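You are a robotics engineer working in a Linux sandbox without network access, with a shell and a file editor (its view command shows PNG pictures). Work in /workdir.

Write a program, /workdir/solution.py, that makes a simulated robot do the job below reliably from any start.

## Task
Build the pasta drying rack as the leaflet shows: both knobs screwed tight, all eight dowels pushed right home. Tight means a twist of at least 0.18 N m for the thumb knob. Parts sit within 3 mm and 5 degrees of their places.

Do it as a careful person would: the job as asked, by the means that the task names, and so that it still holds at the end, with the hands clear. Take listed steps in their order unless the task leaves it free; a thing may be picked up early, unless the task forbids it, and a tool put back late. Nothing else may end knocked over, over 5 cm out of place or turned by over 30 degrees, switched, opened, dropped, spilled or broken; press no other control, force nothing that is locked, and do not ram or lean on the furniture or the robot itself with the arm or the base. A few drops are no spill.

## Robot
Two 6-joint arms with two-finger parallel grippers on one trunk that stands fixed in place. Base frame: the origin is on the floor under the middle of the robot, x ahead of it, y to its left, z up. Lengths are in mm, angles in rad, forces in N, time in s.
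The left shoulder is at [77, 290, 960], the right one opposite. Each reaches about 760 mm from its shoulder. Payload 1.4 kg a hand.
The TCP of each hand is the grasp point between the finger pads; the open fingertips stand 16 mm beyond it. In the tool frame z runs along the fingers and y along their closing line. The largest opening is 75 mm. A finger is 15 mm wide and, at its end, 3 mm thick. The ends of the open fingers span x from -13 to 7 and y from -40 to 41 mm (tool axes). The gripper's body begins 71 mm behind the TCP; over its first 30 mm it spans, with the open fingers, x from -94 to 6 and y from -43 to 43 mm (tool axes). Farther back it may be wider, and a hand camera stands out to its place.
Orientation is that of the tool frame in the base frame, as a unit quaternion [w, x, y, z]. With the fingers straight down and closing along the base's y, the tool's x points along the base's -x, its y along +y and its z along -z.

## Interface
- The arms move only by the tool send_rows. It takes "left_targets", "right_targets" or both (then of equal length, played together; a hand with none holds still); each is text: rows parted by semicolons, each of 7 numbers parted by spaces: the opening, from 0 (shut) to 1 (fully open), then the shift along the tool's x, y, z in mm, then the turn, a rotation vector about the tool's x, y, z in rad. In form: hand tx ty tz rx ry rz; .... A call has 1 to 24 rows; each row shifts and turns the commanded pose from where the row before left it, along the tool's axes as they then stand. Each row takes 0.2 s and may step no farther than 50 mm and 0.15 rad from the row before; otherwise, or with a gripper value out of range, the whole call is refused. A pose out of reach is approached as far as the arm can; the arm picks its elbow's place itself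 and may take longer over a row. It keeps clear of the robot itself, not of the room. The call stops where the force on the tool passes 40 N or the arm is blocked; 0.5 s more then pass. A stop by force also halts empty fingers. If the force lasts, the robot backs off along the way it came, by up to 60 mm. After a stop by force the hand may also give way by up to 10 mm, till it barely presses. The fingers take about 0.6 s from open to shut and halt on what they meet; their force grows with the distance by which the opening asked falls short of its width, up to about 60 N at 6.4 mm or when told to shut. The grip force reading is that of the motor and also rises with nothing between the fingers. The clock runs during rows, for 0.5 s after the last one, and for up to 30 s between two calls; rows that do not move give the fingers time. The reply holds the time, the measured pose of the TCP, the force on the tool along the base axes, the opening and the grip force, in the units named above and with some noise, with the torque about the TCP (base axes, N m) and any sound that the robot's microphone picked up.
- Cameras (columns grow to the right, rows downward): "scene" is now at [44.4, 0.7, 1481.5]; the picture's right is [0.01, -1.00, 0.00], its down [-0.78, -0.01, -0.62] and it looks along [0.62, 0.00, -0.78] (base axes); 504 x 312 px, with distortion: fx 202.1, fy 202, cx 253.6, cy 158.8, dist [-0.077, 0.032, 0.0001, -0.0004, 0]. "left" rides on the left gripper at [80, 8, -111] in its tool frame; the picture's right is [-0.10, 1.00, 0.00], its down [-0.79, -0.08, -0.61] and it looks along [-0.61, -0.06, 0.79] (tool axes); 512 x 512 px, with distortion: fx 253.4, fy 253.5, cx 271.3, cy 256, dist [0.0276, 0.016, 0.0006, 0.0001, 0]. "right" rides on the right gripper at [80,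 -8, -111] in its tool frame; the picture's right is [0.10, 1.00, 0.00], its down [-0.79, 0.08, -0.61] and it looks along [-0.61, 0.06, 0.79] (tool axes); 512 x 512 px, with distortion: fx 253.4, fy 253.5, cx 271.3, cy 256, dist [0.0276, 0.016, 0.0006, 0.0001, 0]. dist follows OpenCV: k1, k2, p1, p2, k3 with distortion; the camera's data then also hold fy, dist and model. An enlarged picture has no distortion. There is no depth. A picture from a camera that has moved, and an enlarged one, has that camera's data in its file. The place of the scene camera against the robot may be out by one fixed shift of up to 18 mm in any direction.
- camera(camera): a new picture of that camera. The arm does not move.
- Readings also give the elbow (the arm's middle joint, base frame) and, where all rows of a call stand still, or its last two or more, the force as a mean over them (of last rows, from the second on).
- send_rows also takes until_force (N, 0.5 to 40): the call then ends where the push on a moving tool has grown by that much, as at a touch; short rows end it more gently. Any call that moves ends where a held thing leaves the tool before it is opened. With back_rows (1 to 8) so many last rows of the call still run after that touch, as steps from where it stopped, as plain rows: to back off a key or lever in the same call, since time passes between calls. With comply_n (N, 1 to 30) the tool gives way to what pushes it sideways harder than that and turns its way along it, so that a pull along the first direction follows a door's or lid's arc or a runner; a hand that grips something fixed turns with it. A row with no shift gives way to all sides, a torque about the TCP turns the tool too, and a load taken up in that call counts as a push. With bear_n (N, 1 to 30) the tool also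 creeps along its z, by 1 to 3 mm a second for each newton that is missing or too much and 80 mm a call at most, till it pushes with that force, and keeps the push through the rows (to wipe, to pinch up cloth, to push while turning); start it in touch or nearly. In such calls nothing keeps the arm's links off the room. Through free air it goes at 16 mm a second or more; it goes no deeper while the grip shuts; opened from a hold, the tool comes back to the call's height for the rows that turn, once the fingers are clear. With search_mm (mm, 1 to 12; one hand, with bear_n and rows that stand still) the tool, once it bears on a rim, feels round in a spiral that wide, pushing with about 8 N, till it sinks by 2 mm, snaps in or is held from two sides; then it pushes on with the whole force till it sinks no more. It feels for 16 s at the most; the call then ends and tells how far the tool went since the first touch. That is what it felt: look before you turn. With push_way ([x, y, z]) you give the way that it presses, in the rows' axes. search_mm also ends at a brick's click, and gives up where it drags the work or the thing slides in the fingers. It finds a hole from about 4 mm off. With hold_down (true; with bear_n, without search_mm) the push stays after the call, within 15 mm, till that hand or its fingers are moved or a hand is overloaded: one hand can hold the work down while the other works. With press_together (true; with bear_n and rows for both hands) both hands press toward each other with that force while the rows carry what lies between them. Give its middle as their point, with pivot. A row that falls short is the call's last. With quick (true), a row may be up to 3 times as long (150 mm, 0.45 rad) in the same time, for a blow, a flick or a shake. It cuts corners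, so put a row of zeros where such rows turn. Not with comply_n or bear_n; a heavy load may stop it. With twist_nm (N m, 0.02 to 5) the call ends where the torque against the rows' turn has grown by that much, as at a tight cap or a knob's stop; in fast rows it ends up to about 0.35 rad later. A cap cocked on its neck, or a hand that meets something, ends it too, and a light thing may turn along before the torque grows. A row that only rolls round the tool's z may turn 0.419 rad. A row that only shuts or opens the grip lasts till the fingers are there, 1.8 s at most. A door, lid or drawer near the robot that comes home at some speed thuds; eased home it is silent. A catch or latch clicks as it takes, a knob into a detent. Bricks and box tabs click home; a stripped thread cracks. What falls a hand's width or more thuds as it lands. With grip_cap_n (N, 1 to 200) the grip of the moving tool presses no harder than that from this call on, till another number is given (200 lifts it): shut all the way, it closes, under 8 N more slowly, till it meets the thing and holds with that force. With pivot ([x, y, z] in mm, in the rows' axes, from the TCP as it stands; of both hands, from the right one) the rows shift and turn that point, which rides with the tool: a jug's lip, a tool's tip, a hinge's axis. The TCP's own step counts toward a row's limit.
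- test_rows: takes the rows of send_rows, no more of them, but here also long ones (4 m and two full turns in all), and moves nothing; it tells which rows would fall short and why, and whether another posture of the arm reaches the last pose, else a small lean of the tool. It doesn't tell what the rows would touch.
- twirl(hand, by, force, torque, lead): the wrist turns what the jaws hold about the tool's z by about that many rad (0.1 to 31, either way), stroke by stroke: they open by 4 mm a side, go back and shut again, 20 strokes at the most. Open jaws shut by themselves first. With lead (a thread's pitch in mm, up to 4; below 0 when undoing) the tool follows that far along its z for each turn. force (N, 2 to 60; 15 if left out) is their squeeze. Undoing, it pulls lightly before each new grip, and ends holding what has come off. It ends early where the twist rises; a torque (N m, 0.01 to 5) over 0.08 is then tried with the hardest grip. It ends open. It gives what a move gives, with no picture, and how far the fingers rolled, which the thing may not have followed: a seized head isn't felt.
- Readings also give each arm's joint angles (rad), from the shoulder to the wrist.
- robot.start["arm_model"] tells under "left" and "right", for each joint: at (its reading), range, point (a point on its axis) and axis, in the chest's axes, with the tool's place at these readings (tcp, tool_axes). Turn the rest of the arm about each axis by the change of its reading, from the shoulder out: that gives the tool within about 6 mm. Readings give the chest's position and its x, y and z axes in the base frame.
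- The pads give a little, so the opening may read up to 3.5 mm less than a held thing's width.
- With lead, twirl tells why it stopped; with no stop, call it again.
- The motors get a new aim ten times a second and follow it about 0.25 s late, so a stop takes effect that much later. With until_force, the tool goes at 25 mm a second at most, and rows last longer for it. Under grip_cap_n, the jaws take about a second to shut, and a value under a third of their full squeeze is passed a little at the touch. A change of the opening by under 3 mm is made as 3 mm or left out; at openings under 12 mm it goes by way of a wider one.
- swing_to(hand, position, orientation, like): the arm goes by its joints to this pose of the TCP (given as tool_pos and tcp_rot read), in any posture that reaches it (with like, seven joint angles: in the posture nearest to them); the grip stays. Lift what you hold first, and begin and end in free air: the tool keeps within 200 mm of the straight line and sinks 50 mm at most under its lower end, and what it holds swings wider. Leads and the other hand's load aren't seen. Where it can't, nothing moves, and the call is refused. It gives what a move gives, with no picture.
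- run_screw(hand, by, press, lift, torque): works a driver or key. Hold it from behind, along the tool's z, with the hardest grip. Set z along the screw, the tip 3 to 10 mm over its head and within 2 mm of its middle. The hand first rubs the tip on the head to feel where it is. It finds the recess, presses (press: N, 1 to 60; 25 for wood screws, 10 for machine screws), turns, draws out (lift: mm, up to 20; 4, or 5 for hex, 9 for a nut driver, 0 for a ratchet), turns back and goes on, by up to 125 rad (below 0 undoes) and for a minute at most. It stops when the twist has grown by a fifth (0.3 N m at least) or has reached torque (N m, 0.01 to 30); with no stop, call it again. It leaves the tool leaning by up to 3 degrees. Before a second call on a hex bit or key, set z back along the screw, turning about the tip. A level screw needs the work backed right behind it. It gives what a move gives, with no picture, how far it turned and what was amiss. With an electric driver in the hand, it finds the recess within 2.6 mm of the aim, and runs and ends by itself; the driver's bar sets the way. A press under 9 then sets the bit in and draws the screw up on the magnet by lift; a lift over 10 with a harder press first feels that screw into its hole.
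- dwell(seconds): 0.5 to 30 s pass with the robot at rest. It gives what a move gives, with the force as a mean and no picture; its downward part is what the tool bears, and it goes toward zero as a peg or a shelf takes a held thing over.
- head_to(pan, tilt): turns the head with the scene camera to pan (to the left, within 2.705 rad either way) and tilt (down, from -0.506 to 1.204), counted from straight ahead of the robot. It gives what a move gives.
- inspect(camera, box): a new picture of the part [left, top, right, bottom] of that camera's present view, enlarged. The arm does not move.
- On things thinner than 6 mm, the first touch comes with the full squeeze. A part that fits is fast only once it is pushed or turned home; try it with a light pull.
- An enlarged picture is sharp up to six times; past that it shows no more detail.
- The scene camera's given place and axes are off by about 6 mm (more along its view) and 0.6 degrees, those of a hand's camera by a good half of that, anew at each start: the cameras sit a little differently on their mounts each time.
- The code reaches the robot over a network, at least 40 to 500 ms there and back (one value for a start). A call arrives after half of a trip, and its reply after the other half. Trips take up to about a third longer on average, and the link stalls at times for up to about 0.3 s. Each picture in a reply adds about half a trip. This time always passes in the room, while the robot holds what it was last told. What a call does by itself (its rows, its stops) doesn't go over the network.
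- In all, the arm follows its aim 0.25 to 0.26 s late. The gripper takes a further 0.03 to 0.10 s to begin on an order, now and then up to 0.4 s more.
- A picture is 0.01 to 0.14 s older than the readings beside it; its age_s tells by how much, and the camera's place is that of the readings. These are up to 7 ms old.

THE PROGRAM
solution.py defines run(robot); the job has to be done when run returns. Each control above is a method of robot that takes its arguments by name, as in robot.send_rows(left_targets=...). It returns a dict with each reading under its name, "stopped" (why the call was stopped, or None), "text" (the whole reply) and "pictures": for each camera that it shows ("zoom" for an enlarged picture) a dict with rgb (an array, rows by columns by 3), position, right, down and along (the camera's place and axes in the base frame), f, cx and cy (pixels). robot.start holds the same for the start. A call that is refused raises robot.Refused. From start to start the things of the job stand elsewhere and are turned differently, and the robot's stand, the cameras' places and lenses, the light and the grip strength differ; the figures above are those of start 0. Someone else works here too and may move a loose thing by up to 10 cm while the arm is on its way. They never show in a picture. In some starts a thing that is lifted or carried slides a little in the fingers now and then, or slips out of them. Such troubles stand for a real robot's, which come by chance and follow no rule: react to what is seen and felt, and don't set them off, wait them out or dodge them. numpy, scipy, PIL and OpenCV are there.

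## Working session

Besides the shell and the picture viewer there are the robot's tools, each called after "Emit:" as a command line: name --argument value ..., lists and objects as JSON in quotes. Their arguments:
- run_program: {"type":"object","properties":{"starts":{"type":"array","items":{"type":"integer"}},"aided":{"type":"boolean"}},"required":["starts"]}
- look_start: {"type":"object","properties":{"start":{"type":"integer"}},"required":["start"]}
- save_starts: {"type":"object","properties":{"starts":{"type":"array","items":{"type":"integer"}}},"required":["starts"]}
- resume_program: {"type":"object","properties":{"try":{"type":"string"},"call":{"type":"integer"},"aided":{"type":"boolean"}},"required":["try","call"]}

Start 0 reads:
clock: 0.0
left_tool_pos: [302.9, 137.3, 973.8]
left_tcp_rot: [-0.001, 0.003, 1.0, -0.002]
left_ft_force: [0.0, 0.5, 0.0]
left_moment: [0.0, 0.01, 0.01]
left_grip_width: 75.0
left_finger_force: 0.0
left_joint angles: [0.513, 0.22, 0.0, 1.604, 1.316, 1.566, 0.51]
left_elbow: [128.0, 262.0, 1218.0]
right_tool_pos: [267.0, -460.4, 996.3]
right_tcp_rot: [0.003, 0.0, 1.0, -0.004]
right_ft_force: [-0.9, 0.4, -0.2]
right_moment: [-0.04, -0.01, -0.01]
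right_grip_width: 75.0
right_finger_force: 0.0
right_joint angles: [-0.565, 0.091, 0.0, 1.665, 1.375, 1.576, -0.565]
right_elbow: [97.0, -324.0, 1223.0]
chest position: [0.0, 0.0, 960.0]
chest axes: [[1.0, -0.0004, 0.0], [0.0004, 1.0, 0.0], [0.0, 0.0, 1.0]]
head pan, tilt: [0.009, 0.899]
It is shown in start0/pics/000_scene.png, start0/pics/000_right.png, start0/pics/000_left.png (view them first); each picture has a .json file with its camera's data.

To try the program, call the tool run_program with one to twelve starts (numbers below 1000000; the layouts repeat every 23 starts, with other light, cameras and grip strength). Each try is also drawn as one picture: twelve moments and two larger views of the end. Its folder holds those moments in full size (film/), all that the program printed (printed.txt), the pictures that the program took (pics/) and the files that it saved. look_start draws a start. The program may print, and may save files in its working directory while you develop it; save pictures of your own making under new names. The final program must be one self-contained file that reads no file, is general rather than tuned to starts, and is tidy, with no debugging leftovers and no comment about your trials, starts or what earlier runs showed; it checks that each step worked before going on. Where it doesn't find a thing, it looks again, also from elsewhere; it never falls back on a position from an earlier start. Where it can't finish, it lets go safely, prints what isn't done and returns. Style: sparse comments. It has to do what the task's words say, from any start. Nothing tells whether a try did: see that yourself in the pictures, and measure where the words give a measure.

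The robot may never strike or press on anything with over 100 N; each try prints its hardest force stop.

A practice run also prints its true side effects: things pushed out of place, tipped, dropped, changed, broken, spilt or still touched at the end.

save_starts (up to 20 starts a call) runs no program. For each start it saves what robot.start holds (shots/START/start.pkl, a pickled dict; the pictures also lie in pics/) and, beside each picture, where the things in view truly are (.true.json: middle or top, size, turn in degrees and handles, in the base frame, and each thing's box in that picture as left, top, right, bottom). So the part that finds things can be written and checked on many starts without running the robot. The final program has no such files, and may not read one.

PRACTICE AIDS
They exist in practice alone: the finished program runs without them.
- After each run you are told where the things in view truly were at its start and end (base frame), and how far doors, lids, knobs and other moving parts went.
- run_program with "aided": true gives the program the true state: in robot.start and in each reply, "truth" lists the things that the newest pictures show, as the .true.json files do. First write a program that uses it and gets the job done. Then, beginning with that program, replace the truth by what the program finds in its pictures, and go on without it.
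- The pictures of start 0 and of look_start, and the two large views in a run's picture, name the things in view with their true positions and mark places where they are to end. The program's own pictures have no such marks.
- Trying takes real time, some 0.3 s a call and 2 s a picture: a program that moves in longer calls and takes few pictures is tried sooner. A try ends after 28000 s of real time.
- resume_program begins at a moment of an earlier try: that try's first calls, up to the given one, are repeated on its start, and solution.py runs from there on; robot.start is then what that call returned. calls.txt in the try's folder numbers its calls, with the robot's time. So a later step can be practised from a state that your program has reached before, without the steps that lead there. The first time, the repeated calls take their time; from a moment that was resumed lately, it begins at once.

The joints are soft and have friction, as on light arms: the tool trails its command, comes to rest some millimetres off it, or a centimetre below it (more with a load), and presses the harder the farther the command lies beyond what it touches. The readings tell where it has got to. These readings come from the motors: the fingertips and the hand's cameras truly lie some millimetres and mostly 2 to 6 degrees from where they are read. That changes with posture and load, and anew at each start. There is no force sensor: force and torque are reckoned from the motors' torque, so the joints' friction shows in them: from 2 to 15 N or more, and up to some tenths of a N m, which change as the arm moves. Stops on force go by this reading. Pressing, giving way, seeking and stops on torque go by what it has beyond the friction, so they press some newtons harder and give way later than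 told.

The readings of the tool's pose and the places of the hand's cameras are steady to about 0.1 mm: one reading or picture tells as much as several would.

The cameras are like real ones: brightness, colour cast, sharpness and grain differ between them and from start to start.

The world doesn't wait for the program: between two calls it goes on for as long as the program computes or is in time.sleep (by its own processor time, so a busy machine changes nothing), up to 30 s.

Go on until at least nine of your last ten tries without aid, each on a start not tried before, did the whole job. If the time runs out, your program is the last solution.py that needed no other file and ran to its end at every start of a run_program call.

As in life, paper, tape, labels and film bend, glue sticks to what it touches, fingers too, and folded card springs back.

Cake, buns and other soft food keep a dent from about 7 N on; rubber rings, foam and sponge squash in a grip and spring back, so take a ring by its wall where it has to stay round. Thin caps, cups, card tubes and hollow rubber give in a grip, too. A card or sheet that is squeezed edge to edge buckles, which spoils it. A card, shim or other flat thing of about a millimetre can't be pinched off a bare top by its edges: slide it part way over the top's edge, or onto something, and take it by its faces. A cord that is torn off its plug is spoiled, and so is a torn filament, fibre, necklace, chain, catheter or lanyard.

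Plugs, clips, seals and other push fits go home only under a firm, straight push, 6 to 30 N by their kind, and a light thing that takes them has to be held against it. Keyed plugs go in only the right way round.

```bash
cd /workdir; ls -laR . | head -50; cat start0/pics/*.json; nproc; free -g; python3 -V; python3 -c "import cv2, scipy, numpy; print(cv2.__version__, scipy.__version__, numpy.__version__)"
```

```text
.:
total 16
drwxr-xr-x  4 agent agent 4096 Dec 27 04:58 .
drwxr-xr-x 22 root  root  4096 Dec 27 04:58 ..
drwxr-xr-x  2 agent agent 4096 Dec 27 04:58 pics
drwxr-xr-x  3 agent agent 4096 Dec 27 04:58 start0

./pics:
total 8
drwxr-xr-x 2 agent agent 4096 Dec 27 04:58 .
drwxr-xr-x 4 agent agent 4096 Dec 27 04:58 ..

./start0:
total 12
drwxr-xr-x 3 agent agent 4096 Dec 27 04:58 .
drwxr-xr-x 4 agent agent 4096 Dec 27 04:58 ..
drwxr-xr-x 2 agent agent 4096 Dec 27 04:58 pics

./start0/pics:
total 976
drwxr-xr-x 2 agent agent   4096 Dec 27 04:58 .
drwxr-xr-x 3 agent agent   4096 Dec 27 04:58 ..
-rw-r--r-- 1 agent agent    274 Jan  1  1970 000_left.json
-rw-r--r-- 1 agent agent 341438 Jan  1  1970 000_left.png
-rw-r--r-- 1 agent agent    274 Jan  1  1970 000_right.json
-rw-r--r-- 1 agent agent 359828 Jan  1  1970 000_right.png
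-rw-r--r-- 1 agent agent    267 Jan  1  1970 000_scene.json
-rw-r--r-- 1 agent agent 274201 Jan  1  1970 000_scene.png
{"position": [222.8, 145.6, 1085.2], "right": [0.1025, 0.9948, -0.0047], "down": [0.7877, -0.0783, 0.6111], "along": [0.6074, -0.0663, -0.7916], "f": 253.4, "cx": 271.3, "cy": 256.0, "fy": 253.5, "dist": [0.0276, 0.016, 0.0006, 0.0001, 0], "model": "radial", "age_s": 0.109}{"position": [186.1, -467.2, 1106.5], "right": [-0.0967, 0.9952, -0.0103], "down": [0.7833, 0.0826, 0.6161], "along": [0.6141, 0.0515, -0.7876], "f": 253.4, "cx": 271.3, "cy": 256.0, "fy": 253.5, "dist": [0.0276, 0.016, 0.0006, 0.0001, 0], "model": "radial", "age_s": 0.096}{"position": [44.4, 0.7, 1481.5], "right": [0.0079, -1.0, 0.0], "down": [-0.7828, -0.0062, -0.6222], "along": [0.6222, 0.0049, -0.7829], "f": 202.1, "cx": 253.6, "cy": 158.8, "fy": 202.0, "dist": [-0.077, 0.032, 0.0001, -0.0004, 0], "model": "radial", "age_s": 0.106}2
               total        used        free      shared  buff/cache   available
Mem:               3           0           3           0           0           3
Swap:              0           0           0
Python 3.13.15
4.12.0 1.16.1 2.3.5
```

View /workdir/start0/pics/000_scene.png

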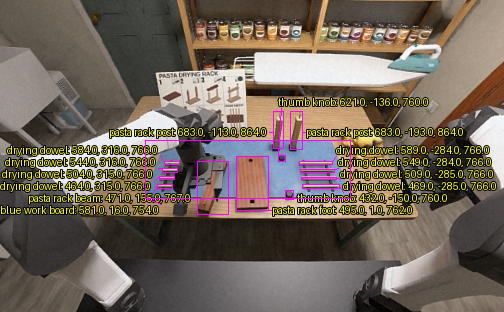

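View /workdir/start0/pics/000_right.png

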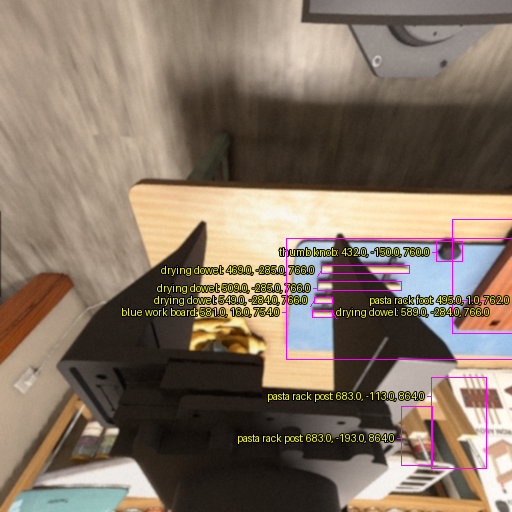

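View /workdir/start0/pics/000_left.png

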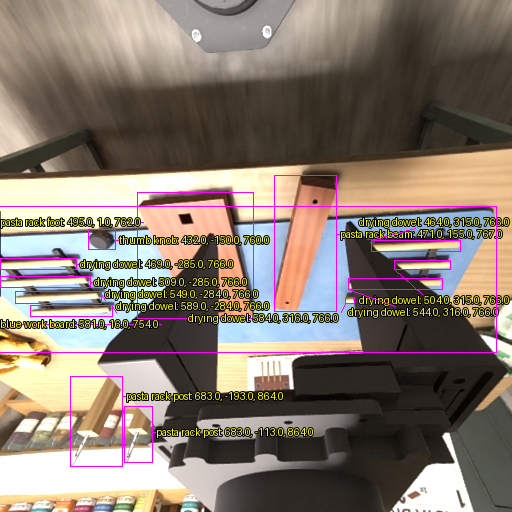

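Emit:
save_starts --starts '[0,1,2,3,4,5,6,7,8,9,10,11,12,13,14,15,16,17,18,19]'

```text
shots/0: start.pkl, pics/000_scene.true.json, pics/000_right.true.json, pics/000_left.true.json
shots/1: start.pkl, pics/000_scene.true.json, pics/000_right.true.json, pics/000_left.true.json
shots/2: start.pkl, pics/000_scene.true.json, pics/000_right.true.json, pics/000_left.true.json
shots/3: start.pkl, pics/000_scene.true.json, pics/000_right.true.json, pics/000_left.true.json
shots/4: start.pkl, pics/000_scene.true.json, pics/000_right.true.json, pics/000_left.true.json
shots/5: start.pkl, pics/000_scene.true.json, pics/000_right.true.json, pics/000_left.true.json
shots/6: start.pkl, pics/000_scene.true.json, pics/000_right.true.json, pics/000_left.true.json
shots/7: start.pkl, pics/000_scene.true.json, pics/000_right.true.json, pics/000_left.true.json
shots/8: start.pkl, pics/000_scene.true.json, pics/000_right.true.json, pics/000_left.true.json
shots/9: start.pkl, pics/000_scene.true.json, pics/000_right.true.json, pics/000_left.true.json
shots/10: start.pkl, pics/000_scene.true.json, pics/000_right.true.json, pics/000_left.true.json
shots/11: start.pkl, pics/000_scene.true.json, pics/000_right.true.json, pics/000_left.true.json
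shots/12: start.pkl, pics/000_scene.true.json, pics/000_right.true.json, pics/000_left.true.json
shots/13: start.pkl, pics/000_scene.true.json, pics/000_right.true.json, pics/000_left.true.json
shots/14: start.pkl, pics/000_scene.true.json, pics/000_right.true.json, pics/000_left.true.json
shots/15: start.pkl, pics/000_scene.true.json, pics/000_right.true.json, pics/000_left.true.json
shots/16: start.pkl, pics/000_scene.true.json, pics/000_right.true.json, pics/000_left.true.json
shots/17: start.pkl, pics/000_scene.true.json, pics/000_right.true.json, pics/000_left.true.json
shots/18: start.pkl, pics/000_scene.true.json, pics/000_right.true.json, pics/000_left.true.json
shots/19: start.pkl, pics/000_scene.true.json, pics/000_right.true.json, pics/000_left.true.json
```

Emit:
look_start --start 1

```text
clock: 0.0
left_tool_pos: [224.1, 503.0, 972.7]
left_tcp_rot: [0.003, -0.001, 1.0, 0.006]
left_ft_force: [-0.1, -0.5, 0.3]
left_moment: [0.0, -0.01, -0.02]
left_grip_width: 75.0
left_finger_force: 0.0
left_joint angles: [-0.77, 0.059, 0.0, 1.794, 1.278, 1.576, -0.77]
left_elbow: [85.9, 324.7, 1224.0]
right_tool_pos: [291.8, -417.8, 1001.2]
right_tcp_rot: [0.001, 0.001, 1.0, -0.006]
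right_ft_force: [-0.3, -0.3, -0.1]
right_moment: [-0.05, -0.01, 0.01]
right_grip_width: 75.0
right_finger_force: 0.1
right_joint angles: [-0.396, 0.103, 0.0, 1.634, 1.4, 1.583, -0.396]
right_elbow: [103.0, -317.9, 1223.1]
chest position: [0.0, 0.1, 960.0]
chest axes: [[1.0, -0.0004, 0.0], [0.0004, 1.0, 0.0], [0.0, 0.0, 1.0]]
head pan, tilt: [0.166, 0.937]
pictures: runs/002_start1/pics/000_scene.png, runs/002_start1/pics/000_right.png, runs/002_start1/pics/000_left.png
```

```bash
cd /workdir; cat shots/0/pics/000_scene.true.json; echo; python3 -c "
import pickle
d=pickle.load(open('shots/0/start.pkl','rb'))
for k,v in d.items():
    if k=='pictures':
        for c,p in v.items(): print(c,{kk:(vv.shape if kk=='rgb' else vv) for kk,vv in p.items()})
    else: print(k,repr(v))
"
```

```text
{"time_s": 0.0, "things": [{"name": "pasta rack foot", "centre": [495.0, 1.0, 762.0], "size": [120.0, 250.0, 20.0], "yaw": -88.0, "tilt": 0, "foot_top_z": [752.0, 772.0], "box": [236, 156, 268, 210]}, {"name": "pasta rack post", "centre": [683.0, -113.0, 864.0], "size": [24.0, 24.0, 224.0], "yaw": -90.0, "tilt": 0, "foot_top_z": [752.0, 976.0], "box": [273, 111, 283, 148]}, {"name": "pasta rack post", "centre": [683.0, -193.0, 864.0], "size": [24.0, 24.0, 224.0], "yaw": -90.0, "tilt": 0, "foot_top_z": [752.0, 976.0], "box": [290, 111, 302, 149]}, {"name": "pasta rack beam", "centre": [471.0, 155.0, 767.0], "size": [44.0, 240.0, 30.0], "yaw": 78.0, "tilt": 0, "foot_top_z": [752.0, 782.0], "box": [197, 161, 228, 214]}, {"name": "drying dowel", "centre": [464.0, 315.0, 766.0], "size": [12.0, 12.0, 150.0], "yaw": -179.0, "tilt": 90, "foot_top_z": [760.0, 772.0], "box": [157, 184, 172, 188]}, {"name": "drying dowel", "centre": [504.0, 315.0, 766.0], "size": [12.0, 12.0, 150.0], "yaw": -179.0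, "tilt": 90, "foot_top_z": [760.0, 772.0], "box": [159, 176, 174, 179]}, {"name": "drying dowel", "centre": [544.0, 316.0, 766.0], "size": [12.0, 12.0, 150.0], "yaw": -179.0, "tilt": 90, "foot_top_z": [760.0, 772.0], "box": [162, 168, 177, 172]}, {"name": "drying dowel", "centre": [584.0, 316.0, 766.0], "size": [12.0, 12.0, 150.0], "yaw": -179.0, "tilt": 90, "foot_top_z": [760.0, 772.0], "box": [164, 161, 179, 164]}, {"name": "drying dowel", "centre": [469.0, -285.0, 766.0], "size": [12.0, 12.0, 150.0], "yaw": -180.0, "tilt": 90, "foot_top_z": [760.0, 772.0], "box": [302, 184, 339, 188]}, {"name": "drying dowel", "centre": [509.0, -285.0, 766.0], "size": [12.0, 12.0, 150.0], "yaw": -180.0, "tilt": 90, "foot_top_z": [760.0, 772.0], "box": [301, 177, 336, 179]}, {"name": "drying dowel", "centre": [549.0, -284.0, 766.0], "size": [12.0, 12.0, 150.0], "yaw": -180.0, "tilt": 90, "foot_top_z": [760.0, 772.0], "box": [300, 169, 334, 172]}, {"name": "drying dowel", "centre": [589.0, -284.0, 766.0], "size": [12.0, 12.0, 150.0], "yaw": -180.0, "tilt": 90, "foot_top_z": [760.0, 772.0], "box": [299, 161, 332, 164]}, {"name": "thumb knob", "centre": [621.0, -136.0, 760.0], "size": [32.0, 32.0, 17.0], "yaw": -23.0, "tilt": 0, "foot_top_z": [752.0, 769.0], "box": [278, 155, 285, 161]}, {"name": "thumb knob", "centre": [432.0, -150.0, 760.0], "size": [32.0, 32.0, 17.0], "yaw": -31.0, "tilt": 0, "foot_top_z": [752.0, 769.0], "box": [285, 190, 293, 199]}, {"name": "blue work board", "centre": [581.0, 16.0, 754.0], "size": [840.0, 320.0, 28.0], "yaw": -90.0, "tilt": 0, "foot_top_z": [740.0, 768.0], "box": [145, 140, 350, 198]}]}
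stopped None
text 'clock: 0.0\nleft_tool_pos: [302.9, 137.3, 973.8]\nleft_tcp_rot: [-0.001, 0.003, 1.0, -0.002]\nleft_ft_force: [0.0, 0.5, 0.0]\nleft_moment: [0.0, 0.01, 0.01]\nleft_grip_width: 75.0\nleft_finger_force: 0.0\nleft_joint angles: [0.513, 0.22, 0.0, 1.604, 1.316, 1.566, 0.51]\nleft_elbow: [128.0, 262.0, 1218.0]\nright_tool_pos: [267.0, -460.4, 996.3]\nright_tcp_rot: [0.003, 0.0, 1.0, -0.004]\nright_ft_force: [-0.9, 0.4, -0.2]\nright_moment: [-0.04, -0.01, -0.01]\nright_grip_width: 75.0\nright_finger_force: 0.0\nright_joint angles: [-0.565, 0.091, 0.0, 1.665, 1.375, 1.576, -0.565]\nright_elbow: [97.0, -324.0, 1223.0]\nchest position: [0.0, 0.0, 960.0]\nchest axes: [[1.0, -0.0004, 0.0], [0.0004, 1.0, 0.0], [0.0, 0.0, 1.0]]\nhead pan, tilt: [0.009, 0.899]'
clock 0.0
left_tool_pos [302.9, 137.3, 973.8]
left_tcp_rot [-0.001, 0.003, 1.0, -0.002]
left_ft_force [0.0, 0.5, 0.0]
left_moment [0.0, 0.01, 0.01]
left_grip_width 75.0
left_finger_force 0.0
left_joint angles [0.513, 0.22, 0.0, 1.604, 1.316, 1.566, 0.51]
left_elbow [128.0, 262.0, 1218.0]
right_tool_pos [267.0, -460.4, 996.3]
right_tcp_rot [0.003, 0.0, 1.0, -0.004]
right_ft_force [-0.9, 0.4, -0.2]
right_moment [-0.04, -0.01, -0.01]
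right_grip_width 75.0
right_finger_force 0.0
right_joint angles [-0.565, 0.091, 0.0, 1.665, 1.375, 1.576, -0.565]
right_elbow [97.0, -324.0, 1223.0]
chest position [0.0, 0.0, 960.0]
chest axes [[1.0, -0.0004, 0.0], [0.0004, 1.0, 0.0], [0.0, 0.0, 1.0]]
head pan, tilt [0.009, 0.899]
scene {'position': array([4.4400e+01, 7.0000e-01, 1.4815e+03]), 'right': array([ 0.0079, -1.    ,  0.    ]), 'down': array([-0.7828, -0.0062, -0.6222]), 'along': array([ 0.6222,  0.0049, -0.7829]), 'f': 202.1, 'cx': 253.6, 'cy': 158.8, 'fy': 202.0, 'dist': array([-0.077 ,  0.032 ,  0.0001, -0.0004,  0.    ]), 'model': 'radial', 'age_s': 0.106, 'rgb': (312, 504, 3)}
right {'position': array([ 186.1, -467.2, 1106.5]), 'right': array([-0.0967,  0.9952, -0.0103]), 'down': array([0.7833, 0.0826, 0.6161]), 'along': array([ 0.6141,  0.0515, -0.7876]), 'f': 253.4, 'cx': 271.3, 'cy': 256.0, 'fy': 253.5, 'dist': array([0.0276, 0.016 , 0.0006, 0.0001, 0.    ]), 'model': 'radial', 'age_s': 0.096, 'rgb': (512, 512, 3)}
left {'position': array([ 222.8,  145.6, 1085.2]), 'right': array([ 0.1025,  0.9948, -0.0047]), 'down': array([ 0.7877, -0.0783,  0.6111]), 'along': array([ 0.6074, -0.0663, -0.7916]), 'f': 253.4, 'cx': 271.3, 'cy': 256.0, 'fy': 253.5, 'dist': array([0.0276, 0.016 , 0.0006, 0.0001, 0.    ]), 'model': 'radial', 'age_s': 0.109, 'rgb': (512, 512, 3)}
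arm_model {'left': {'at': [0.51365, 0.22078, 0.0, 1.60466, 1.31633, 1.56573, 0.50929], 'range': [[-2.58309, 3.01942], [-1.53589, 2.05949], [0.0, 0.0], [0.03491, 3.05433], [-1.53589, 1.53589], [0.03491, 3.10669], [-2.05949, 2.05949]], 'point': [[60.0, 300.0, -40.9], [77.4, 290.2, 0.0], [77.4, 290.2, 0.0], [127.8, 261.7, 257.6], [347.4, 137.8, 253.9], [381.8, 118.4, 179.9], [347.3, 137.7, 144.6]], 'axis': [[0.0, 0.0, -1.0], [0.4913, 0.871, 0.0], [0.0, 0.0, 0.0], [0.4913, 0.871, 0.0], [0.4913, 0.871, 0.0], [0.871, -0.4913, -0.0002], [0.0026, 0.0043, 1.0]], 'slides': [False, False, False, False, False, False, False], 'tcp': [303.0, 137.3, 13.7], 'tool_axes': [[-1.0, 0.0043, 0.0026], [0.0043, 1.0, -0.0043], [-0.0026, -0.0043, -1.0]]}, 'right': {'at': [-0.56566, 0.09041, 0.0, 1.66592, 1.37549, 1.57568, -0.56549], 'range': [[-2.58309, 3.01942], [-1.53589, 2.05949], [0.0, 0.0], [0.03491, 3.05433], [-1.53589, 1.53589], [0.03491, 3.10669], [-2.05949, 2.05949]], 'point': [[60.0, -300.0, -40.9], [76.9, -310.7, 0.0], [76.9, -310.7, 0.0], [97.0, -323.5, 262.9], [309.7, -458.5, 276.7], [343.6, -480.0, 203.1], [310.5, -459.2, 167.4]], 'axis': [[0.0, 0.0, 1.0], [0.536, 0.8442, 0.0], [0.0, 0.0, 0.0], [0.536, 0.8442, 0.0], [0.536, 0.8442, 0.0], [-0.8442, 0.5359, -0.0098], [0.0056, -0.0094, -0.9999]], 'slides': [False, False, False, False, False, False, False], 'tcp': [267.2, -460.4, 36.2], 'tool_axes': [[-1.0, 0.0001, -0.0056], [0.0002, 1.0, -0.0094], [0.0056, -0.0094, -0.9999]]}}
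```

View /workdir/runs/002_start1/pics/000_scene.png

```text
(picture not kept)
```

```bash
cd /workdir; cat > tab.py <<'E'
import json,pickle,sys
for s in range(23):
    try: d=pickle.load(open(f'shots/{s}/start.pkl','rb'))
    except Exception: continue
    th={}
    for c in ['scene','left','right']:
        for t in json.load(open(f'shots/{s}/pics/000_{c}.true.json'))['things']:
            th[(t['name'],tuple(t['centre']))]=t
    print('==',s,d['left_tool_pos'],d['right_tool_pos'],d['head pan, tilt'],d['chest position'])
    for k in sorted(th):
        t=th[k]
        if 'dowel' in k[0]: continue
        print('   ',t['name'],t['centre'],t['size'],t['yaw'])
    print('    dowels',[(tuple(int(x) for x in t['centre'][:2]),t['yaw']) for k,t in sorted(th.items()) if 'dowel' in k[0]])
E
python3 tab.py
cat > solution.py <<'E'
def run(robot):
    robot.camera(camera="scene")
    robot.inspect(camera="scene", box=[148,48,268,140])
    robot.inspect(camera="scene", box=[148,48,210,100])
    robot.inspect(camera="scene", box=[200,48,268,100])
    robot.inspect(camera="scene", box=[148,85,210,140])
    robot.inspect(camera="scene", box=[200,85,268,140])
    robot.inspect(camera="scene", box=[180,125,280,215])
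    robot.inspect(camera="scene", box=[260,105,330,180])
    robot.inspect(camera="scene", box=[290,160,365,230])
    robot.inspect(camera="scene", box=[125,140,200,205])
E
```

```text
== 0 [302.9, 137.3, 973.8] [267.0, -460.4, 996.3] [0.009, 0.899] [0.0, 0.0, 960.0]
    blue work board [581.0, 16.0, 754.0] [840.0, 320.0, 28.0] -90.0
    pasta rack beam [471.0, 155.0, 767.0] [44.0, 240.0, 30.0] 78.0
    pasta rack foot [495.0, 1.0, 762.0] [120.0, 250.0, 20.0] -88.0
    pasta rack post [683.0, -193.0, 864.0] [24.0, 24.0, 224.0] -90.0
    pasta rack post [683.0, -113.0, 864.0] [24.0, 24.0, 224.0] -90.0
    thumb knob [432.0, -150.0, 760.0] [32.0, 32.0, 17.0] -31.0
    thumb knob [621.0, -136.0, 760.0] [32.0, 32.0, 17.0] -23.0
    dowels [((464, 315), -179.0), ((469, -285), -180.0), ((504, 315), -179.0), ((509, -285), -180.0), ((544, 316), -179.0), ((549, -284), -180.0), ((584, 316), -179.0), ((589, -284), -180.0)]
== 1 [224.1, 503.0, 972.7] [291.8, -417.8, 1001.2] [0.166, 0.937] [0.0, 0.1, 960.0]
    pasta rack beam [525.0, 263.0, 767.0] [44.0, 240.0, 30.0] -90.0
    pasta rack foot [526.0, 108.0, 762.0] [120.0, 250.0, 20.0] -90.0
    pasta rack post [606.0, -102.0, 864.0] [24.0, 24.0, 224.0] -90.0
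    pasta rack post [606.0, -22.0, 864.0] [24.0, 24.0, 224.0] -90.0
    thumb knob [386.0, 14.0, 760.0] [32.0, 32.0, 17.0] -91.0
    thumb knob [542.0, -51.0, 760.0] [32.0, 32.0, 17.0] -103.0Traceback (most recent call last):
  File "/workdir/tab.py", line 13, in <module>
    print('   ',t['name'],t['centre'],t['size'],t['yaw'])
                                      ~^^^^^^^^
KeyError: 'size'
```

Emit:
save_starts --starts '[20,21,22,23,24]'

```text
shots/20: start.pkl, pics/000_scene.true.json, pics/000_right.true.json, pics/000_left.true.json
shots/21: start.pkl, pics/000_scene.true.json, pics/000_right.true.json, pics/000_left.true.json
shots/22: start.pkl, pics/000_scene.true.json, pics/000_right.true.json, pics/000_left.true.json
shots/23: start.pkl, pics/000_scene.true.json, pics/000_right.true.json, pics/000_left.true.json
shots/24: start.pkl, pics/000_scene.true.json, pics/000_right.true.json, pics/000_left.true.json
```

Emit:
run_program --starts '[1]'

```text
start 1: the program ran to its end; ended at 3 s after 10 calls; force stops 0; side effects: none; picture: runs/004_start1/film.png
truly, at the start (base frame, mm): pasta rack foot middle [526.0, 108.0, 762.0], turned -90.0 degrees; pasta rack post middle [606.0, -22.0, 864.0], turned -90.0 degrees; pasta rack post middle [606.0, -102.0, 864.0], turned -90.0 degrees; pasta rack beam middle [525.0, 263.0, 767.0], turned -90.0 degrees; drying dowel middle [390.0, 408.0, 766.0], turned -180.0 degrees; drying dowel middle [430.0, 408.0, 766.0], turned -180.0 degrees; drying dowel middle [470.0, 408.0, 766.0], turned -180.0 degrees; drying dowel middle [510.0, 408.0, 766.0], turned -180.0 degrees; drying dowel middle [391.0, -192.0, 766.0], turned -180.0 degrees; drying dowel middle [431.0, -192.0,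 766.0], turned -180.0 degrees; drying dowel middle [471.0, -192.0, 766.0], turned -180.0 degrees; drying dowel middle [511.0, -192.0, 766.0], turned -180.0 degrees; thumb knob middle [542.0, -51.0, 760.0], turned -103.0 degrees; thumb knob middle [386.0, 14.0, 760.0], turned -91.0 degrees; yellow t-shirt middle [610.0, -447.0, 772.0], its own corners (two of the hem, then the upper outer ends) [[615.0, -526.0, 741.0], [606.0, -454.0, 741.0], [709.0, -398.0, 741.0], [534.0, -502.0, 741.0]], the middle of its top edge [633.0, -363.0, 745.0], 20% lying open
truly, at the end (base frame, mm): pasta rack foot middle [526.0, 108.0, 762.0], turned -90.0 degrees; pasta rack post middle [606.0, -22.0, 864.0], turned -90.0 degrees; pasta rack post middle [606.0, -102.0, 864.0], turned -90.0 degrees; pasta rack beam middle [525.0, 263.0, 767.0], turned -90.0 degrees; drying dowel middle [390.0, 408.0, 766.0], turned -180.0 degrees; drying dowel middle [430.0, 408.0, 766.0], turned -180.0 degrees; drying dowel middle [470.0, 408.0, 766.0], turned -180.0 degrees; drying dowel middle [510.0, 408.0, 766.0], turned -180.0 degrees; drying dowel middle [391.0, -192.0, 766.0], turned -180.0 degrees; drying dowel middle [431.0, -192.0, 766.0], turned -180.0 degrees; drying dowel middle [471.0, -192.0, 766.0], turned -180.0 degrees; drying dowel middle [511.0, -192.0, 766.0], turned -180.0 degrees; thumb knob middle [542.0, -51.0, 760.0], turned -103.0 degrees; thumb knob middle [386.0, 14.0, 760.0], turned -91.0 degrees; yellow t-shirt middle [610.0, -447.0, 772.0], its own corners (two of the hem, then the upper outer ends) [[615.0, -526.0, 741.0], [606.0, -454.0, 741.0], [709.0, -398.0, 741.0], [534.0, -502.0, 741.0]], the middle of its top edge [633.0, -363.0, 745.0], 20% lying open
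```

```bash
cd /workdir; sed -i "s/t\['size'\],t\['yaw'\])/t.get('size'),t.get('yaw'))/" tab.py; python3 tab.py; ls -R runs/004_start1; cat runs/004_start1/calls.txt
```

```text
== 0 [302.9, 137.3, 973.8] [267.0, -460.4, 996.3] [0.009, 0.899] [0.0, 0.0, 960.0]
    blue work board [581.0, 16.0, 754.0] [840.0, 320.0, 28.0] -90.0
    pasta rack beam [471.0, 155.0, 767.0] [44.0, 240.0, 30.0] 78.0
    pasta rack foot [495.0, 1.0, 762.0] [120.0, 250.0, 20.0] -88.0
    pasta rack post [683.0, -193.0, 864.0] [24.0, 24.0, 224.0] -90.0
    pasta rack post [683.0, -113.0, 864.0] [24.0, 24.0, 224.0] -90.0
    thumb knob [432.0, -150.0, 760.0] [32.0, 32.0, 17.0] -31.0
    thumb knob [621.0, -136.0, 760.0] [32.0, 32.0, 17.0] -23.0
    dowels [((464, 315), -179.0), ((469, -285), -180.0), ((504, 315), -179.0), ((509, -285), -180.0), ((544, 316), -179.0), ((549, -284), -180.0), ((584, 316), -179.0), ((589, -284), -180.0)]
== 1 [224.1, 503.0, 972.7] [291.8, -417.8, 1001.2] [0.166, 0.937] [0.0, 0.1, 960.0]
    pasta rack beam [525.0, 263.0, 767.0] [44.0, 240.0, 30.0] -90.0
    pasta rack foot [526.0, 108.0, 762.0] [120.0, 250.0, 20.0] -90.0
    pasta rack post [606.0, -102.0, 864.0] [24.0, 24.0, 224.0] -90.0
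    pasta rack post [606.0, -22.0, 864.0] [24.0, 24.0, 224.0] -90.0
    thumb knob [386.0, 14.0, 760.0] [32.0, 32.0, 17.0] -91.0
    thumb knob [542.0, -51.0, 760.0] [32.0, 32.0, 17.0] -103.0
    yellow t-shirt [610.0, -447.0, 772.0] None None
    dowels [((390, 408), -180.0), ((391, -192), -180.0), ((430, 408), -180.0), ((431, -192), -180.0), ((470, 408), -180.0), ((471, -192), -180.0), ((510, 408), -180.0), ((511, -192), -180.0)]
== 2 [349.6, 282.8, 972.3] [285.4, -423.9, 971.1] [0.017, 0.962] [-0.0, -0.0, 959.8]
    blue work board [497.0, 82.0, 754.0] [840.0, 320.0, 28.0] -89.0
    pasta rack beam [475.0, 221.0, 767.0] [44.0, 240.0, 30.0] 103.0
    pasta rack foot [517.0, 82.0, 762.0] [120.0, 250.0, 20.0] -89.0
    pasta rack post [599.0, -47.0, 864.0] [24.0, 24.0, 224.0] -89.0
    pasta rack post [600.0, -127.0, 864.0] [24.0, 24.0, 224.0] -89.0
    thumb knob [349.0, -90.0, 760.0] [32.0, 32.0, 17.0] -6.0
    thumb knob [531.0, -36.0, 760.0] [32.0, 32.0, 17.0] -146.0
    yellow t-shirt [610.0, -497.0, 772.0] None None
    dowels [((377, 380), -179.0), ((387, -220), -179.0), ((417, 380), -179.0), ((427, -220), -179.0), ((457, 381), -179.0), ((467, -219), -179.0), ((497, 382), -179.0), ((507, -218), -179.0)]
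== 3 [303.2, 140.4, 996.7] [304.1, -135.9, 973.9] [0.04, 1.066] [-0.0, -0.2, 959.8]
    blue work board [430.0, 17.0, 754.0] [840.0, 320.0, 28.0] -91.0
    pasta rack beam [473.0, 132.0, 767.0] [44.0, 240.0, 30.0] -83.0
    pasta rack foot [479.0, 9.0, 762.0] [120.0, 250.0, 20.0] 91.0
    pasta rack post [527.0, -194.0, 864.0] [24.0, 24.0, 224.0] -91.0
    pasta rack post [528.0, -114.0, 864.0] [24.0, 24.0, 224.0] -91.0
    thumb knob [218.0, -111.0, 748.0] [32.0, 32.0, 17.0] -69.0
    thumb knob [453.0, -104.0, 760.0] [32.0, 32.0, 17.0] 93.0
    dowels [((311, -281), 179.0), ((320, 319), 179.0), ((351, -282), 179.0), ((360, 318), 179.0), ((391, -282), 179.0), ((400, 318), 179.0), ((431, -283), 179.0), ((440, 317), 179.0)]
== 4 [253.1, 474.8, 972.7] [269.2, -449.5, 971.1] [0.031, 0.932] [-0.0, -0.2, 959.9]
    pasta rack beam [569.0, 176.0, 767.0] [44.0, 240.0, 30.0] -91.0
    pasta rack foot [519.0, 50.0, 762.0] [120.0, 250.0, 20.0] -82.0
    pasta rack post [644.0, -190.0, 864.0] [24.0, 24.0, 224.0] -91.0
    pasta rack post [645.0, -110.0, 864.0] [24.0, 24.0, 224.0] -91.0
    thumb knob [447.0, -125.0, 760.0] [32.0, 32.0, 17.0] 82.0
    thumb knob [570.0, -139.0, 760.0] [32.0, 32.0, 17.0] -84.0
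    dowels [((428, -277), 179.0), ((436, 323), 179.0), ((468, -278), 179.0), ((476, 322), 179.0), ((508, -278), 179.0), ((516, 321), 179.0), ((548, -279), 179.0), ((556, 321), 179.0)]
== 5 [293.2, 161.0, 973.0] [312.6, -119.6, 972.8] [0.108, 1.058] [-0.1, -0.0, 960.1]
    blue work board [438.0, 6.0, 754.0] [840.0, 320.0, 28.0] -90.0
    pasta rack beam [328.0, 109.0, 767.0] [44.0, 240.0, 30.0] 91.0
    pasta rack foot [458.0, 6.0, 762.0] [120.0, 250.0, 20.0] -90.0
    pasta rack post [536.0, -205.0, 864.0] [24.0, 24.0, 224.0] -90.0
    pasta rack post [537.0, -125.0, 864.0] [24.0, 24.0, 224.0] -90.0
    thumb knob [351.0, -100.0, 760.0] [32.0, 32.0, 17.0] -19.0
    thumb knob [485.0, -128.0, 760.0] [32.0, 32.0, 17.0] -44.0
    dowels [((321, -293), 180.0), ((326, 307), 180.0), ((361, -293), 180.0), ((366, 307), 180.0), ((401, -294), 180.0), ((406, 306), 180.0), ((441, -294), 180.0), ((446, 306), 180.0)]
== 6 [298.0, 259.8, 973.4] [294.0, -414.3, 1002.8] [0.375, 0.96] [0.0, 0.0, 959.8]
    blue work board [482.0, 88.0, 754.0] [840.0, 320.0, 28.0] -91.0
    pasta rack beam [469.0, 266.0, 767.0] [44.0, 240.0, 30.0] 92.0
    pasta rack foot [466.0, 126.0, 762.0] [120.0, 250.0, 20.0] 106.0
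    pasta rack post [578.0, -124.0, 864.0] [24.0, 24.0, 224.0] -91.0
    pasta rack post [580.0, -44.0, 864.0] [24.0, 24.0, 224.0] -91.0
    thumb knob [341.0, -67.0, 760.0] [32.0, 32.0, 17.0] 37.0
    thumb knob [524.0, -63.0, 760.0] [32.0, 32.0, 17.0] -65.0
    yellow t-shirt [610.0, -497.0, 772.0] None None
    dowels [((362, -210), 179.0), ((372, 390), 179.0), ((402, -211), 179.0), ((412, 389), 179.0), ((442, -211), 179.0), ((452, 389), 179.0), ((482, -212), 179.0), ((492, 388), 179.0)]
== 7 [298.1, 149.7, 972.9] [313.7, -113.2, 993.5] [0.169, 1.038] [-0.1, -0.1, 960.0]
    blue work board [440.0, 38.0, 754.0] [840.0, 320.0, 28.0] -90.0
    pasta rack beam [459.0, 193.0, 767.0] [44.0, 240.0, 30.0] -90.0
    pasta rack foot [460.0, 38.0, 762.0] [120.0, 250.0, 20.0] -90.0
    pasta rack post [541.0, -171.0, 864.0] [24.0, 24.0, 224.0] -90.0
    pasta rack post [541.0, -91.0, 864.0] [24.0, 24.0, 224.0] -90.0
    thumb knob [303.0, -111.0, 760.0] [32.0, 32.0, 17.0] -24.0
    thumb knob [445.0, -124.0, 760.0] [32.0, 32.0, 17.0] 164.0
    dowels [((323, 337), -180.0), ((327, -263), -180.0), ((363, 338), -180.0), ((367, -262), -180.0), ((403, 338), -180.0), ((407, -262), -180.0), ((443, 338), -180.0), ((447, -262), -180.0)]
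== 8 [232.2, 494.1, 1005.9] [267.8, -49.9, 974.2] [0.089, 0.972] [0.1, -0.0, 960.1]
    blue work board [489.0, 77.0, 754.0] [840.0, 320.0, 28.0] -89.0
    pasta rack beam [505.0, 232.0, 767.0] [44.0, 240.0, 30.0] -89.0
    pasta rack foot [436.0, 90.0, 762.0] [120.0, 250.0, 20.0] 80.0
    pasta rack post [592.0, -51.0, 864.0] [24.0, 24.0, 224.0] -89.0
    pasta rack post [594.0, -131.0, 864.0] [24.0, 24.0, 224.0] -89.0
    thumb knob [347.0, -65.0, 760.0] [32.0, 32.0, 17.0] 54.0
    thumb knob [483.0, -98.0, 760.0] [32.0, 32.0, 17.0] -112.0
    dowels [((366, 374), -179.0), ((381, -226), -179.0), ((406, 375), -179.0), ((421, -225), -179.0), ((446, 376), -179.0), ((461, -224), -179.0), ((486, 377), -179.0), ((501, -223), -179.0)]
== 9 [341.2, 197.9, 974.0] [310.5, -121.0, 973.8] [0.065, 0.939] [-0.0, 0.0, 960.0]
    blue work board [553.0, 15.0, 754.0] [840.0, 320.0, 28.0] -90.0
    pasta rack beam [545.0, 196.0, 767.0] [44.0, 240.0, 30.0] -91.0
    pasta rack foot [554.0, 34.0, 762.0] [120.0, 250.0, 20.0] 106.0
    pasta rack post [652.0, -195.0, 864.0] [24.0, 24.0, 224.0] -90.0
    pasta rack post [653.0, -115.0, 864.0] [24.0, 24.0, 224.0] -90.0
    thumb knob [378.0, -83.0, 755.0] [32.0, 32.0, 17.0] 94.0
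    thumb knob [543.0, -125.0, 760.0] [32.0, 32.0, 17.0] -90.0
    dowels [((437, -285), 180.0), ((438, 315), 180.0), ((477, -285), 180.0), ((478, 315), 180.0), ((517, -285), 180.0), ((518, 315), 180.0), ((557, -285), 180.0), ((558, 315), 180.0)]
== 10 [298.6, 149.3, 1026.3] [256.6, -474.5, 972.5] [-0.091, 0.92] [-0.1, -0.1, 959.9]
    blue work board [538.0, -26.0, 754.0] [840.0, 320.0, 28.0] -88.0
    pasta rack beam [499.0, 114.0, 767.0] [44.0, 240.0, 30.0] 93.0
    pasta rack foot [558.0, -25.0, 762.0] [120.0, 250.0, 20.0] -88.0
    pasta rack post [642.0, -153.0, 864.0] [24.0, 24.0, 224.0] -88.0
    pasta rack post [644.0, -233.0, 864.0] [24.0, 24.0, 224.0] -88.0
    thumb knob [373.0, -111.0, 757.0] [32.0, 32.0, 17.0] -97.0
    thumb knob [553.0, -131.0, 760.0] [32.0, 32.0, 17.0] 80.0
    dowels [((414, 270), -178.0), ((432, -329), -178.0), ((454, 272), -178.0), ((472, -328), -178.0), ((494, 273), -178.0), ((512, -327), -178.0), ((534, 274), -178.0), ((552, -326), -178.0)]
== 11 [271.6, 447.6, 970.3] [309.7, -121.5, 972.7] [-0.04, 0.915] [0.2, 0.0, 959.9]
    blue work board [549.0, -41.0, 754.0] [840.0, 320.0, 28.0] -91.0
    pasta rack beam [571.0, 113.0, 767.0] [44.0, 240.0, 30.0] -91.0
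    pasta rack foot [569.0, -42.0, 762.0] [120.0, 250.0, 20.0] -91.0
    pasta rack post [646.0, -253.0, 864.0] [24.0, 24.0, 224.0] -91.0
    pasta rack post [647.0, -173.0, 864.0] [24.0, 24.0, 224.0] -91.0
    thumb knob [396.0, -127.0, 760.0] [32.0, 32.0, 17.0] -130.0
    thumb knob [552.0, -162.0, 760.0] [32.0, 32.0, 17.0] 15.0
    dowels [((429, -340), 179.0), ((438, 260), 179.0), ((469, -340), 179.0), ((478, 260), 179.0), ((509, -341), 179.0), ((518, 259), 179.0), ((549, -341), 179.0), ((558, 259), 179.0)]
== 12 [295.9, 153.0, 972.5] [320.0, -96.3, 972.8] [0.037, 0.951] [0.0, 0.1, 960.0]
    blue work board [437.0, 21.0, 754.0] [840.0, 320.0, 28.0] -91.0
    pasta rack beam [471.0, 144.0, 767.0] [44.0, 240.0, 30.0] -83.0
    pasta rack foot [457.0, 21.0, 762.0] [120.0, 250.0, 20.0] -91.0
    pasta rack post [533.0, -191.0, 864.0] [24.0, 24.0, 224.0] -91.0
    pasta rack post [535.0, -111.0, 864.0] [24.0, 24.0, 224.0] -91.0
    thumb knob [352.0, -130.0, 760.0] [32.0, 32.0, 17.0] -178.0
    thumb knob [460.0, -145.0, 760.0] [32.0, 32.0, 17.0] -4.0
    dowels [((316, -277), 179.0), ((328, 323), 179.0), ((356, -278), 179.0), ((368, 322), 179.0), ((396, -278), 179.0), ((408, 322), 179.0), ((436, -279), 179.0), ((448, 321), 179.0)]
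== 13 [304.5, 134.5, 973.0] [314.7, -109.8, 972.5] [0.033, 1.021] [-0.1, 0.0, 960.0]
    blue work board [431.0, 10.0, 754.0] [840.0, 320.0, 28.0] -92.0
    pasta rack beam [459.0, 115.0, 767.0] [44.0, 240.0, 30.0] 86.0
    pasta rack foot [451.0, 9.0, 762.0] [120.0, 250.0, 20.0] -92.0
    pasta rack post [523.0, -204.0, 864.0] [24.0, 24.0, 224.0] -92.0
    pasta rack post [526.0, -124.0, 864.0] [24.0, 24.0, 224.0] -92.0
    thumb knob [296.0, -95.0, 760.0] [32.0, 32.0, 17.0] -53.0
    thumb knob [439.0, -108.0, 760.0] [32.0, 32.0, 17.0] -166.0
    dowels [((304, -285), 178.0), ((329, 314), 178.0), ((344, -287), 178.0), ((369, 313), 178.0), ((384, -288), 178.0), ((408, 311), 178.0), ((424, -290), 178.0), ((448, 310), 178.0)]
== 14 [274.5, 450.8, 971.4] [248.2, -473.4, 1022.1] [0.038, 1.004] [0.0, -0.1, 959.9]
    checked towel [624.0, 520.0, 764.0] None None
    pasta rack beam [516.0, 119.0, 767.0] [44.0, 240.0, 30.0] -90.0
    pasta rack foot [516.0, -36.0, 762.0] [120.0, 250.0, 20.0] -90.0
    pasta rack post [596.0, -246.0, 864.0] [24.0, 24.0, 224.0] -90.0
    pasta rack post [596.0, -166.0, 864.0] [24.0, 24.0, 224.0] -90.0
    thumb knob [341.0, -147.0, 760.0] [32.0, 32.0, 17.0] -151.0
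    thumb knob [486.0, -176.0, 760.0] [32.0, 32.0, 17.0] -90.0
    dowels [((381, -336), -180.0), ((381, 264), -180.0), ((421, -336), -180.0), ((421, 264), -180.0), ((461, -336), -180.0), ((461, 264), -180.0), ((501, -336), -180.0), ((501, 264), -180.0)]
== 15 [271.2, 453.8, 971.6] [254.4, -474.4, 972.0] [0.194, 1.037] [-0.0, -0.0, 960.0]
    pasta rack beam [411.0, 116.0, 767.0] [44.0, 240.0, 30.0] 79.0
    pasta rack foot [555.0, -23.0, 762.0] [120.0, 250.0, 20.0] -93.0
    pasta rack post [626.0, -236.0, 864.0] [24.0, 24.0, 224.0] -93.0
    pasta rack post [629.0, -156.0, 864.0] [24.0, 24.0, 224.0] -93.0
    thumb knob [395.0, -164.0, 760.0] [32.0, 32.0, 17.0] -153.0
    thumb knob [544.0, -191.0, 760.0] [32.0, 32.0, 17.0] -4.0
    dowels [((407, -316), 177.0), ((434, 283), 177.0), ((447, -318), 177.0), ((474, 281), 177.0), ((487, -320), 177.0), ((514, 279), 177.0), ((527, -322), 177.0), ((554, 278), 177.0)]
== 16 [310.6, 119.8, 972.6] [307.7, -128.1, 972.9] [-0.077, 0.925] [0.0, 0.1, 960.0]
    blue work board [541.0, -14.0, 754.0] [840.0, 320.0, 28.0] -90.0
    pasta rack beam [450.0, 131.0, 767.0] [44.0, 240.0, 30.0] 74.0
    pasta rack foot [561.0, -14.0, 762.0] [120.0, 250.0, 20.0] -90.0
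    pasta rack post [641.0, -223.0, 864.0] [24.0, 24.0, 224.0] -90.0
    pasta rack post [641.0, -143.0, 864.0] [24.0, 24.0, 224.0] -90.0
    thumb knob [400.0, -175.0, 760.0] [32.0, 32.0, 17.0] -119.0
    thumb knob [539.0, -116.0, 760.0] [32.0, 32.0, 17.0] 31.0
    dowels [((426, 286), -180.0), ((427, -314), -180.0), ((466, 286), -180.0), ((467, -314), -180.0), ((506, 286), -180.0), ((507, -314), -180.0), ((546, 286), -180.0), ((547, -314), -180.0)]
== 17 [236.8, 495.5, 973.2] [285.5, -430.5, 1018.4] [0.363, 1.038] [0.1, 0.0, 960.0]
    pasta rack beam [569.0, 235.0, 767.0] [44.0, 240.0, 30.0] -91.0
    pasta rack foot [518.0, 87.0, 762.0] [120.0, 250.0, 20.0] -103.0
    pasta rack post [645.0, -131.0, 864.0] [24.0, 24.0, 224.0] -91.0
    pasta rack post [646.0, -51.0, 864.0] [24.0, 24.0, 224.0] -91.0
    thumb knob [410.0, -38.0, 760.0] [32.0, 32.0, 17.0] -175.0
    thumb knob [563.0, -88.0, 760.0] [32.0, 32.0, 17.0] 27.0
    dowels [((429, -218), 179.0), ((436, 382), 179.0), ((469, -218), 179.0), ((476, 382), 179.0), ((509, -219), 179.0), ((516, 381), 179.0), ((549, -219), 179.0), ((556, 381), 179.0)]
== 18 [269.3, 458.1, 971.8] [311.1, -122.0, 973.6] [-0.272, 0.979] [0.1, 0.1, 959.9]
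    blue work board [492.0, -29.0, 754.0] [840.0, 320.0, 28.0] -90.0
    checked towel [624.0, 520.0, 764.0] None None
    pasta rack beam [413.0, 148.0, 767.0] [44.0, 240.0, 30.0] -87.0
    pasta rack foot [533.0, 8.0, 762.0] [120.0, 250.0, 20.0] -87.0
    pasta rack post [592.0, -159.0, 864.0] [24.0, 24.0, 224.0] -90.0
    thumb knob [346.0, -157.0, 760.0] [32.0, 32.0, 17.0] -175.0
    thumb knob [524.0, -200.0, 760.0] [32.0, 32.0, 17.0] -137.0
    dowels [((375, 270), -180.0), ((378, -330), -180.0), ((415, 270), -180.0), ((418, -330), -180.0), ((455, 270), -180.0), ((458, -330), -180.0), ((495, 271), -180.0), ((498, -329), -180.0)]
== 19 [259.8, 87.1, 1013.7] [299.5, -147.6, 974.1] [-0.178, 0.974] [0.0, -0.1, 960.0]
    blue work board [534.0, -39.0, 754.0] [840.0, 320.0, 28.0] -92.0
    pasta rack beam [494.0, 110.0, 767.0] [44.0, 240.0, 30.0] 89.0
    pasta rack foot [457.0, -40.0, 762.0] [120.0, 250.0, 20.0] -116.0
    pasta rack post [625.0, -253.0, 864.0] [24.0, 24.0, 224.0] -92.0
    pasta rack post [628.0, -173.0, 864.0] [24.0, 24.0, 224.0] -92.0
    thumb knob [369.0, -190.0, 760.0] [32.0, 32.0, 17.0] -51.0
    thumb knob [538.0, -187.0, 760.0] [32.0, 32.0, 17.0] 178.0
    dowels [((407, -334), 178.0), ((431, 265), 178.0), ((447, -336), 178.0), ((471, 264), 178.0), ((487, -337), 178.0), ((511, 262), 178.0), ((527, -339), 178.0), ((551, 261), 178.0)]
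== 20 [313.9, 111.5, 974.1] [256.7, -465.2, 1016.3] [-0.007, 0.906] [-0.1, 0.2, 959.9]
    blue work board [544.0, -26.0, 754.0] [840.0, 320.0, 28.0] -89.0
    pasta rack beam [563.0, 129.0, 767.0] [44.0, 240.0, 30.0] -89.0
    pasta rack foot [551.0, -2.0, 762.0] [120.0, 250.0, 20.0] 76.0
    pasta rack post [646.0, -235.0, 864.0] [24.0, 24.0, 224.0] -89.0
    pasta rack post [646.0, -155.0, 864.0] [24.0, 24.0, 224.0] -89.0
    thumb knob [407.0, -160.0, 760.0] [32.0, 32.0, 17.0] 76.0
    thumb knob [552.0, -148.0, 760.0] [32.0, 32.0, 17.0] 2.0
    dowels [((426, 273), -179.0), ((432, -327), -179.0), ((466, 273), -179.0), ((472, -327), -179.0), ((506, 274), -179.0), ((512, -326), -179.0), ((546, 274), -179.0), ((552, -326), -179.0)]
== 21 [311.1, 120.0, 974.0] [266.4, -456.0, 971.6] [-0.11, 0.97] [0.1, 0.0, 959.8]
    blue work board [541.0, 29.0, 754.0] [840.0, 320.0, 28.0] -88.0
    pasta rack beam [463.0, 137.0, 767.0] [44.0, 240.0, 30.0] 94.0
    pasta rack foot [470.0, 22.0, 762.0] [120.0, 250.0, 20.0] 94.0
    pasta rack post [645.0, -98.0, 864.0] [24.0, 24.0, 224.0] -88.0
    pasta rack post [647.0, -177.0, 864.0] [24.0, 24.0, 224.0] -88.0
    thumb knob [432.0, -132.0, 760.0] [32.0, 32.0, 17.0] 78.0
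    thumb knob [599.0, -140.0, 760.0] [32.0, 32.0, 17.0] -137.0
    dowels [((416, 325), -178.0), ((435, -274), -178.0), ((456, 327), -178.0), ((475, -273), -178.0), ((496, 328), -178.0), ((515, -272), -178.0), ((536, 329), -178.0), ((555, -270), -178.0)]
== 22 [312.9, 115.8, 972.8] [308.3, -128.4, 994.9] [-0.229, 1.005] [0.1, -0.1, 959.9]
    blue work board [445.0, -41.0, 754.0] [840.0, 320.0, 28.0] -89.0
    pasta rack beam [421.0, 109.0, 767.0] [44.0, 240.0, 30.0] 90.0
    pasta rack foot [465.0, -41.0, 762.0] [120.0, 250.0, 20.0] -89.0
    pasta rack post [547.0, -169.0, 864.0] [24.0, 24.0, 224.0] -89.0
    pasta rack post [549.0, -249.0, 864.0] [24.0, 24.0, 224.0] -89.0
    thumb knob [367.0, -182.0, 760.0] [32.0, 32.0, 17.0] -89.0
    thumb knob [461.0, -149.0, 760.0] [32.0, 32.0, 17.0] 89.0
    dowels [((326, 257), -179.0), ((335, -343), -179.0), ((366, 258), -179.0), ((375, -342), -179.0), ((406, 258), -179.0), ((415, -341), -179.0), ((446, 259), -179.0), ((455, -341), -179.0)]
runs/004_start1:
calls.txt
film
film.png
pics
printed.txt
solution.py

runs/004_start1/film:
00_0s.png
01_0s.png
02_0s.png
03_0s.png
04_0s.png
05_0s.png
06_0s.png
07_0s.png
08_0s.png
09_3s.png
10_3s.png
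11_3s.png

runs/004_start1/pics:
000_left.json
000_left.png
000_right.json
000_right.png
000_scene.json
000_scene.png
001_scene.json
001_scene.png
002_zoom.json
002_zoom.png
003_zoom.json
003_zoom.png
004_zoom.json
004_zoom.png
005_zoom.json
005_zoom.png
006_zoom.json
006_zoom.png
007_zoom.json
007_zoom.png
008_zoom.json
008_zoom.png
009_zoom.json
009_zoom.png
010_zoom.json
010_zoom.png
1 0.1 s camera
2 0.4 s inspect
3 0.8 s inspect
4 1.0 s inspect
5 1.3 s inspect
6 1.6 s inspect
7 1.9 s inspect
8 2.2 s inspect
9 2.5 s inspect
10 2.8 s inspect
```

View /workdir/runs/004_start1/pics/002_zoom.png

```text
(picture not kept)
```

View /workdir/runs/004_start1/pics/007_zoom.png

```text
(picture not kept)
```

View /workdir/runs/004_start1/pics/008_zoom.png

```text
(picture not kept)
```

View /workdir/runs/004_start1/pics/009_zoom.png

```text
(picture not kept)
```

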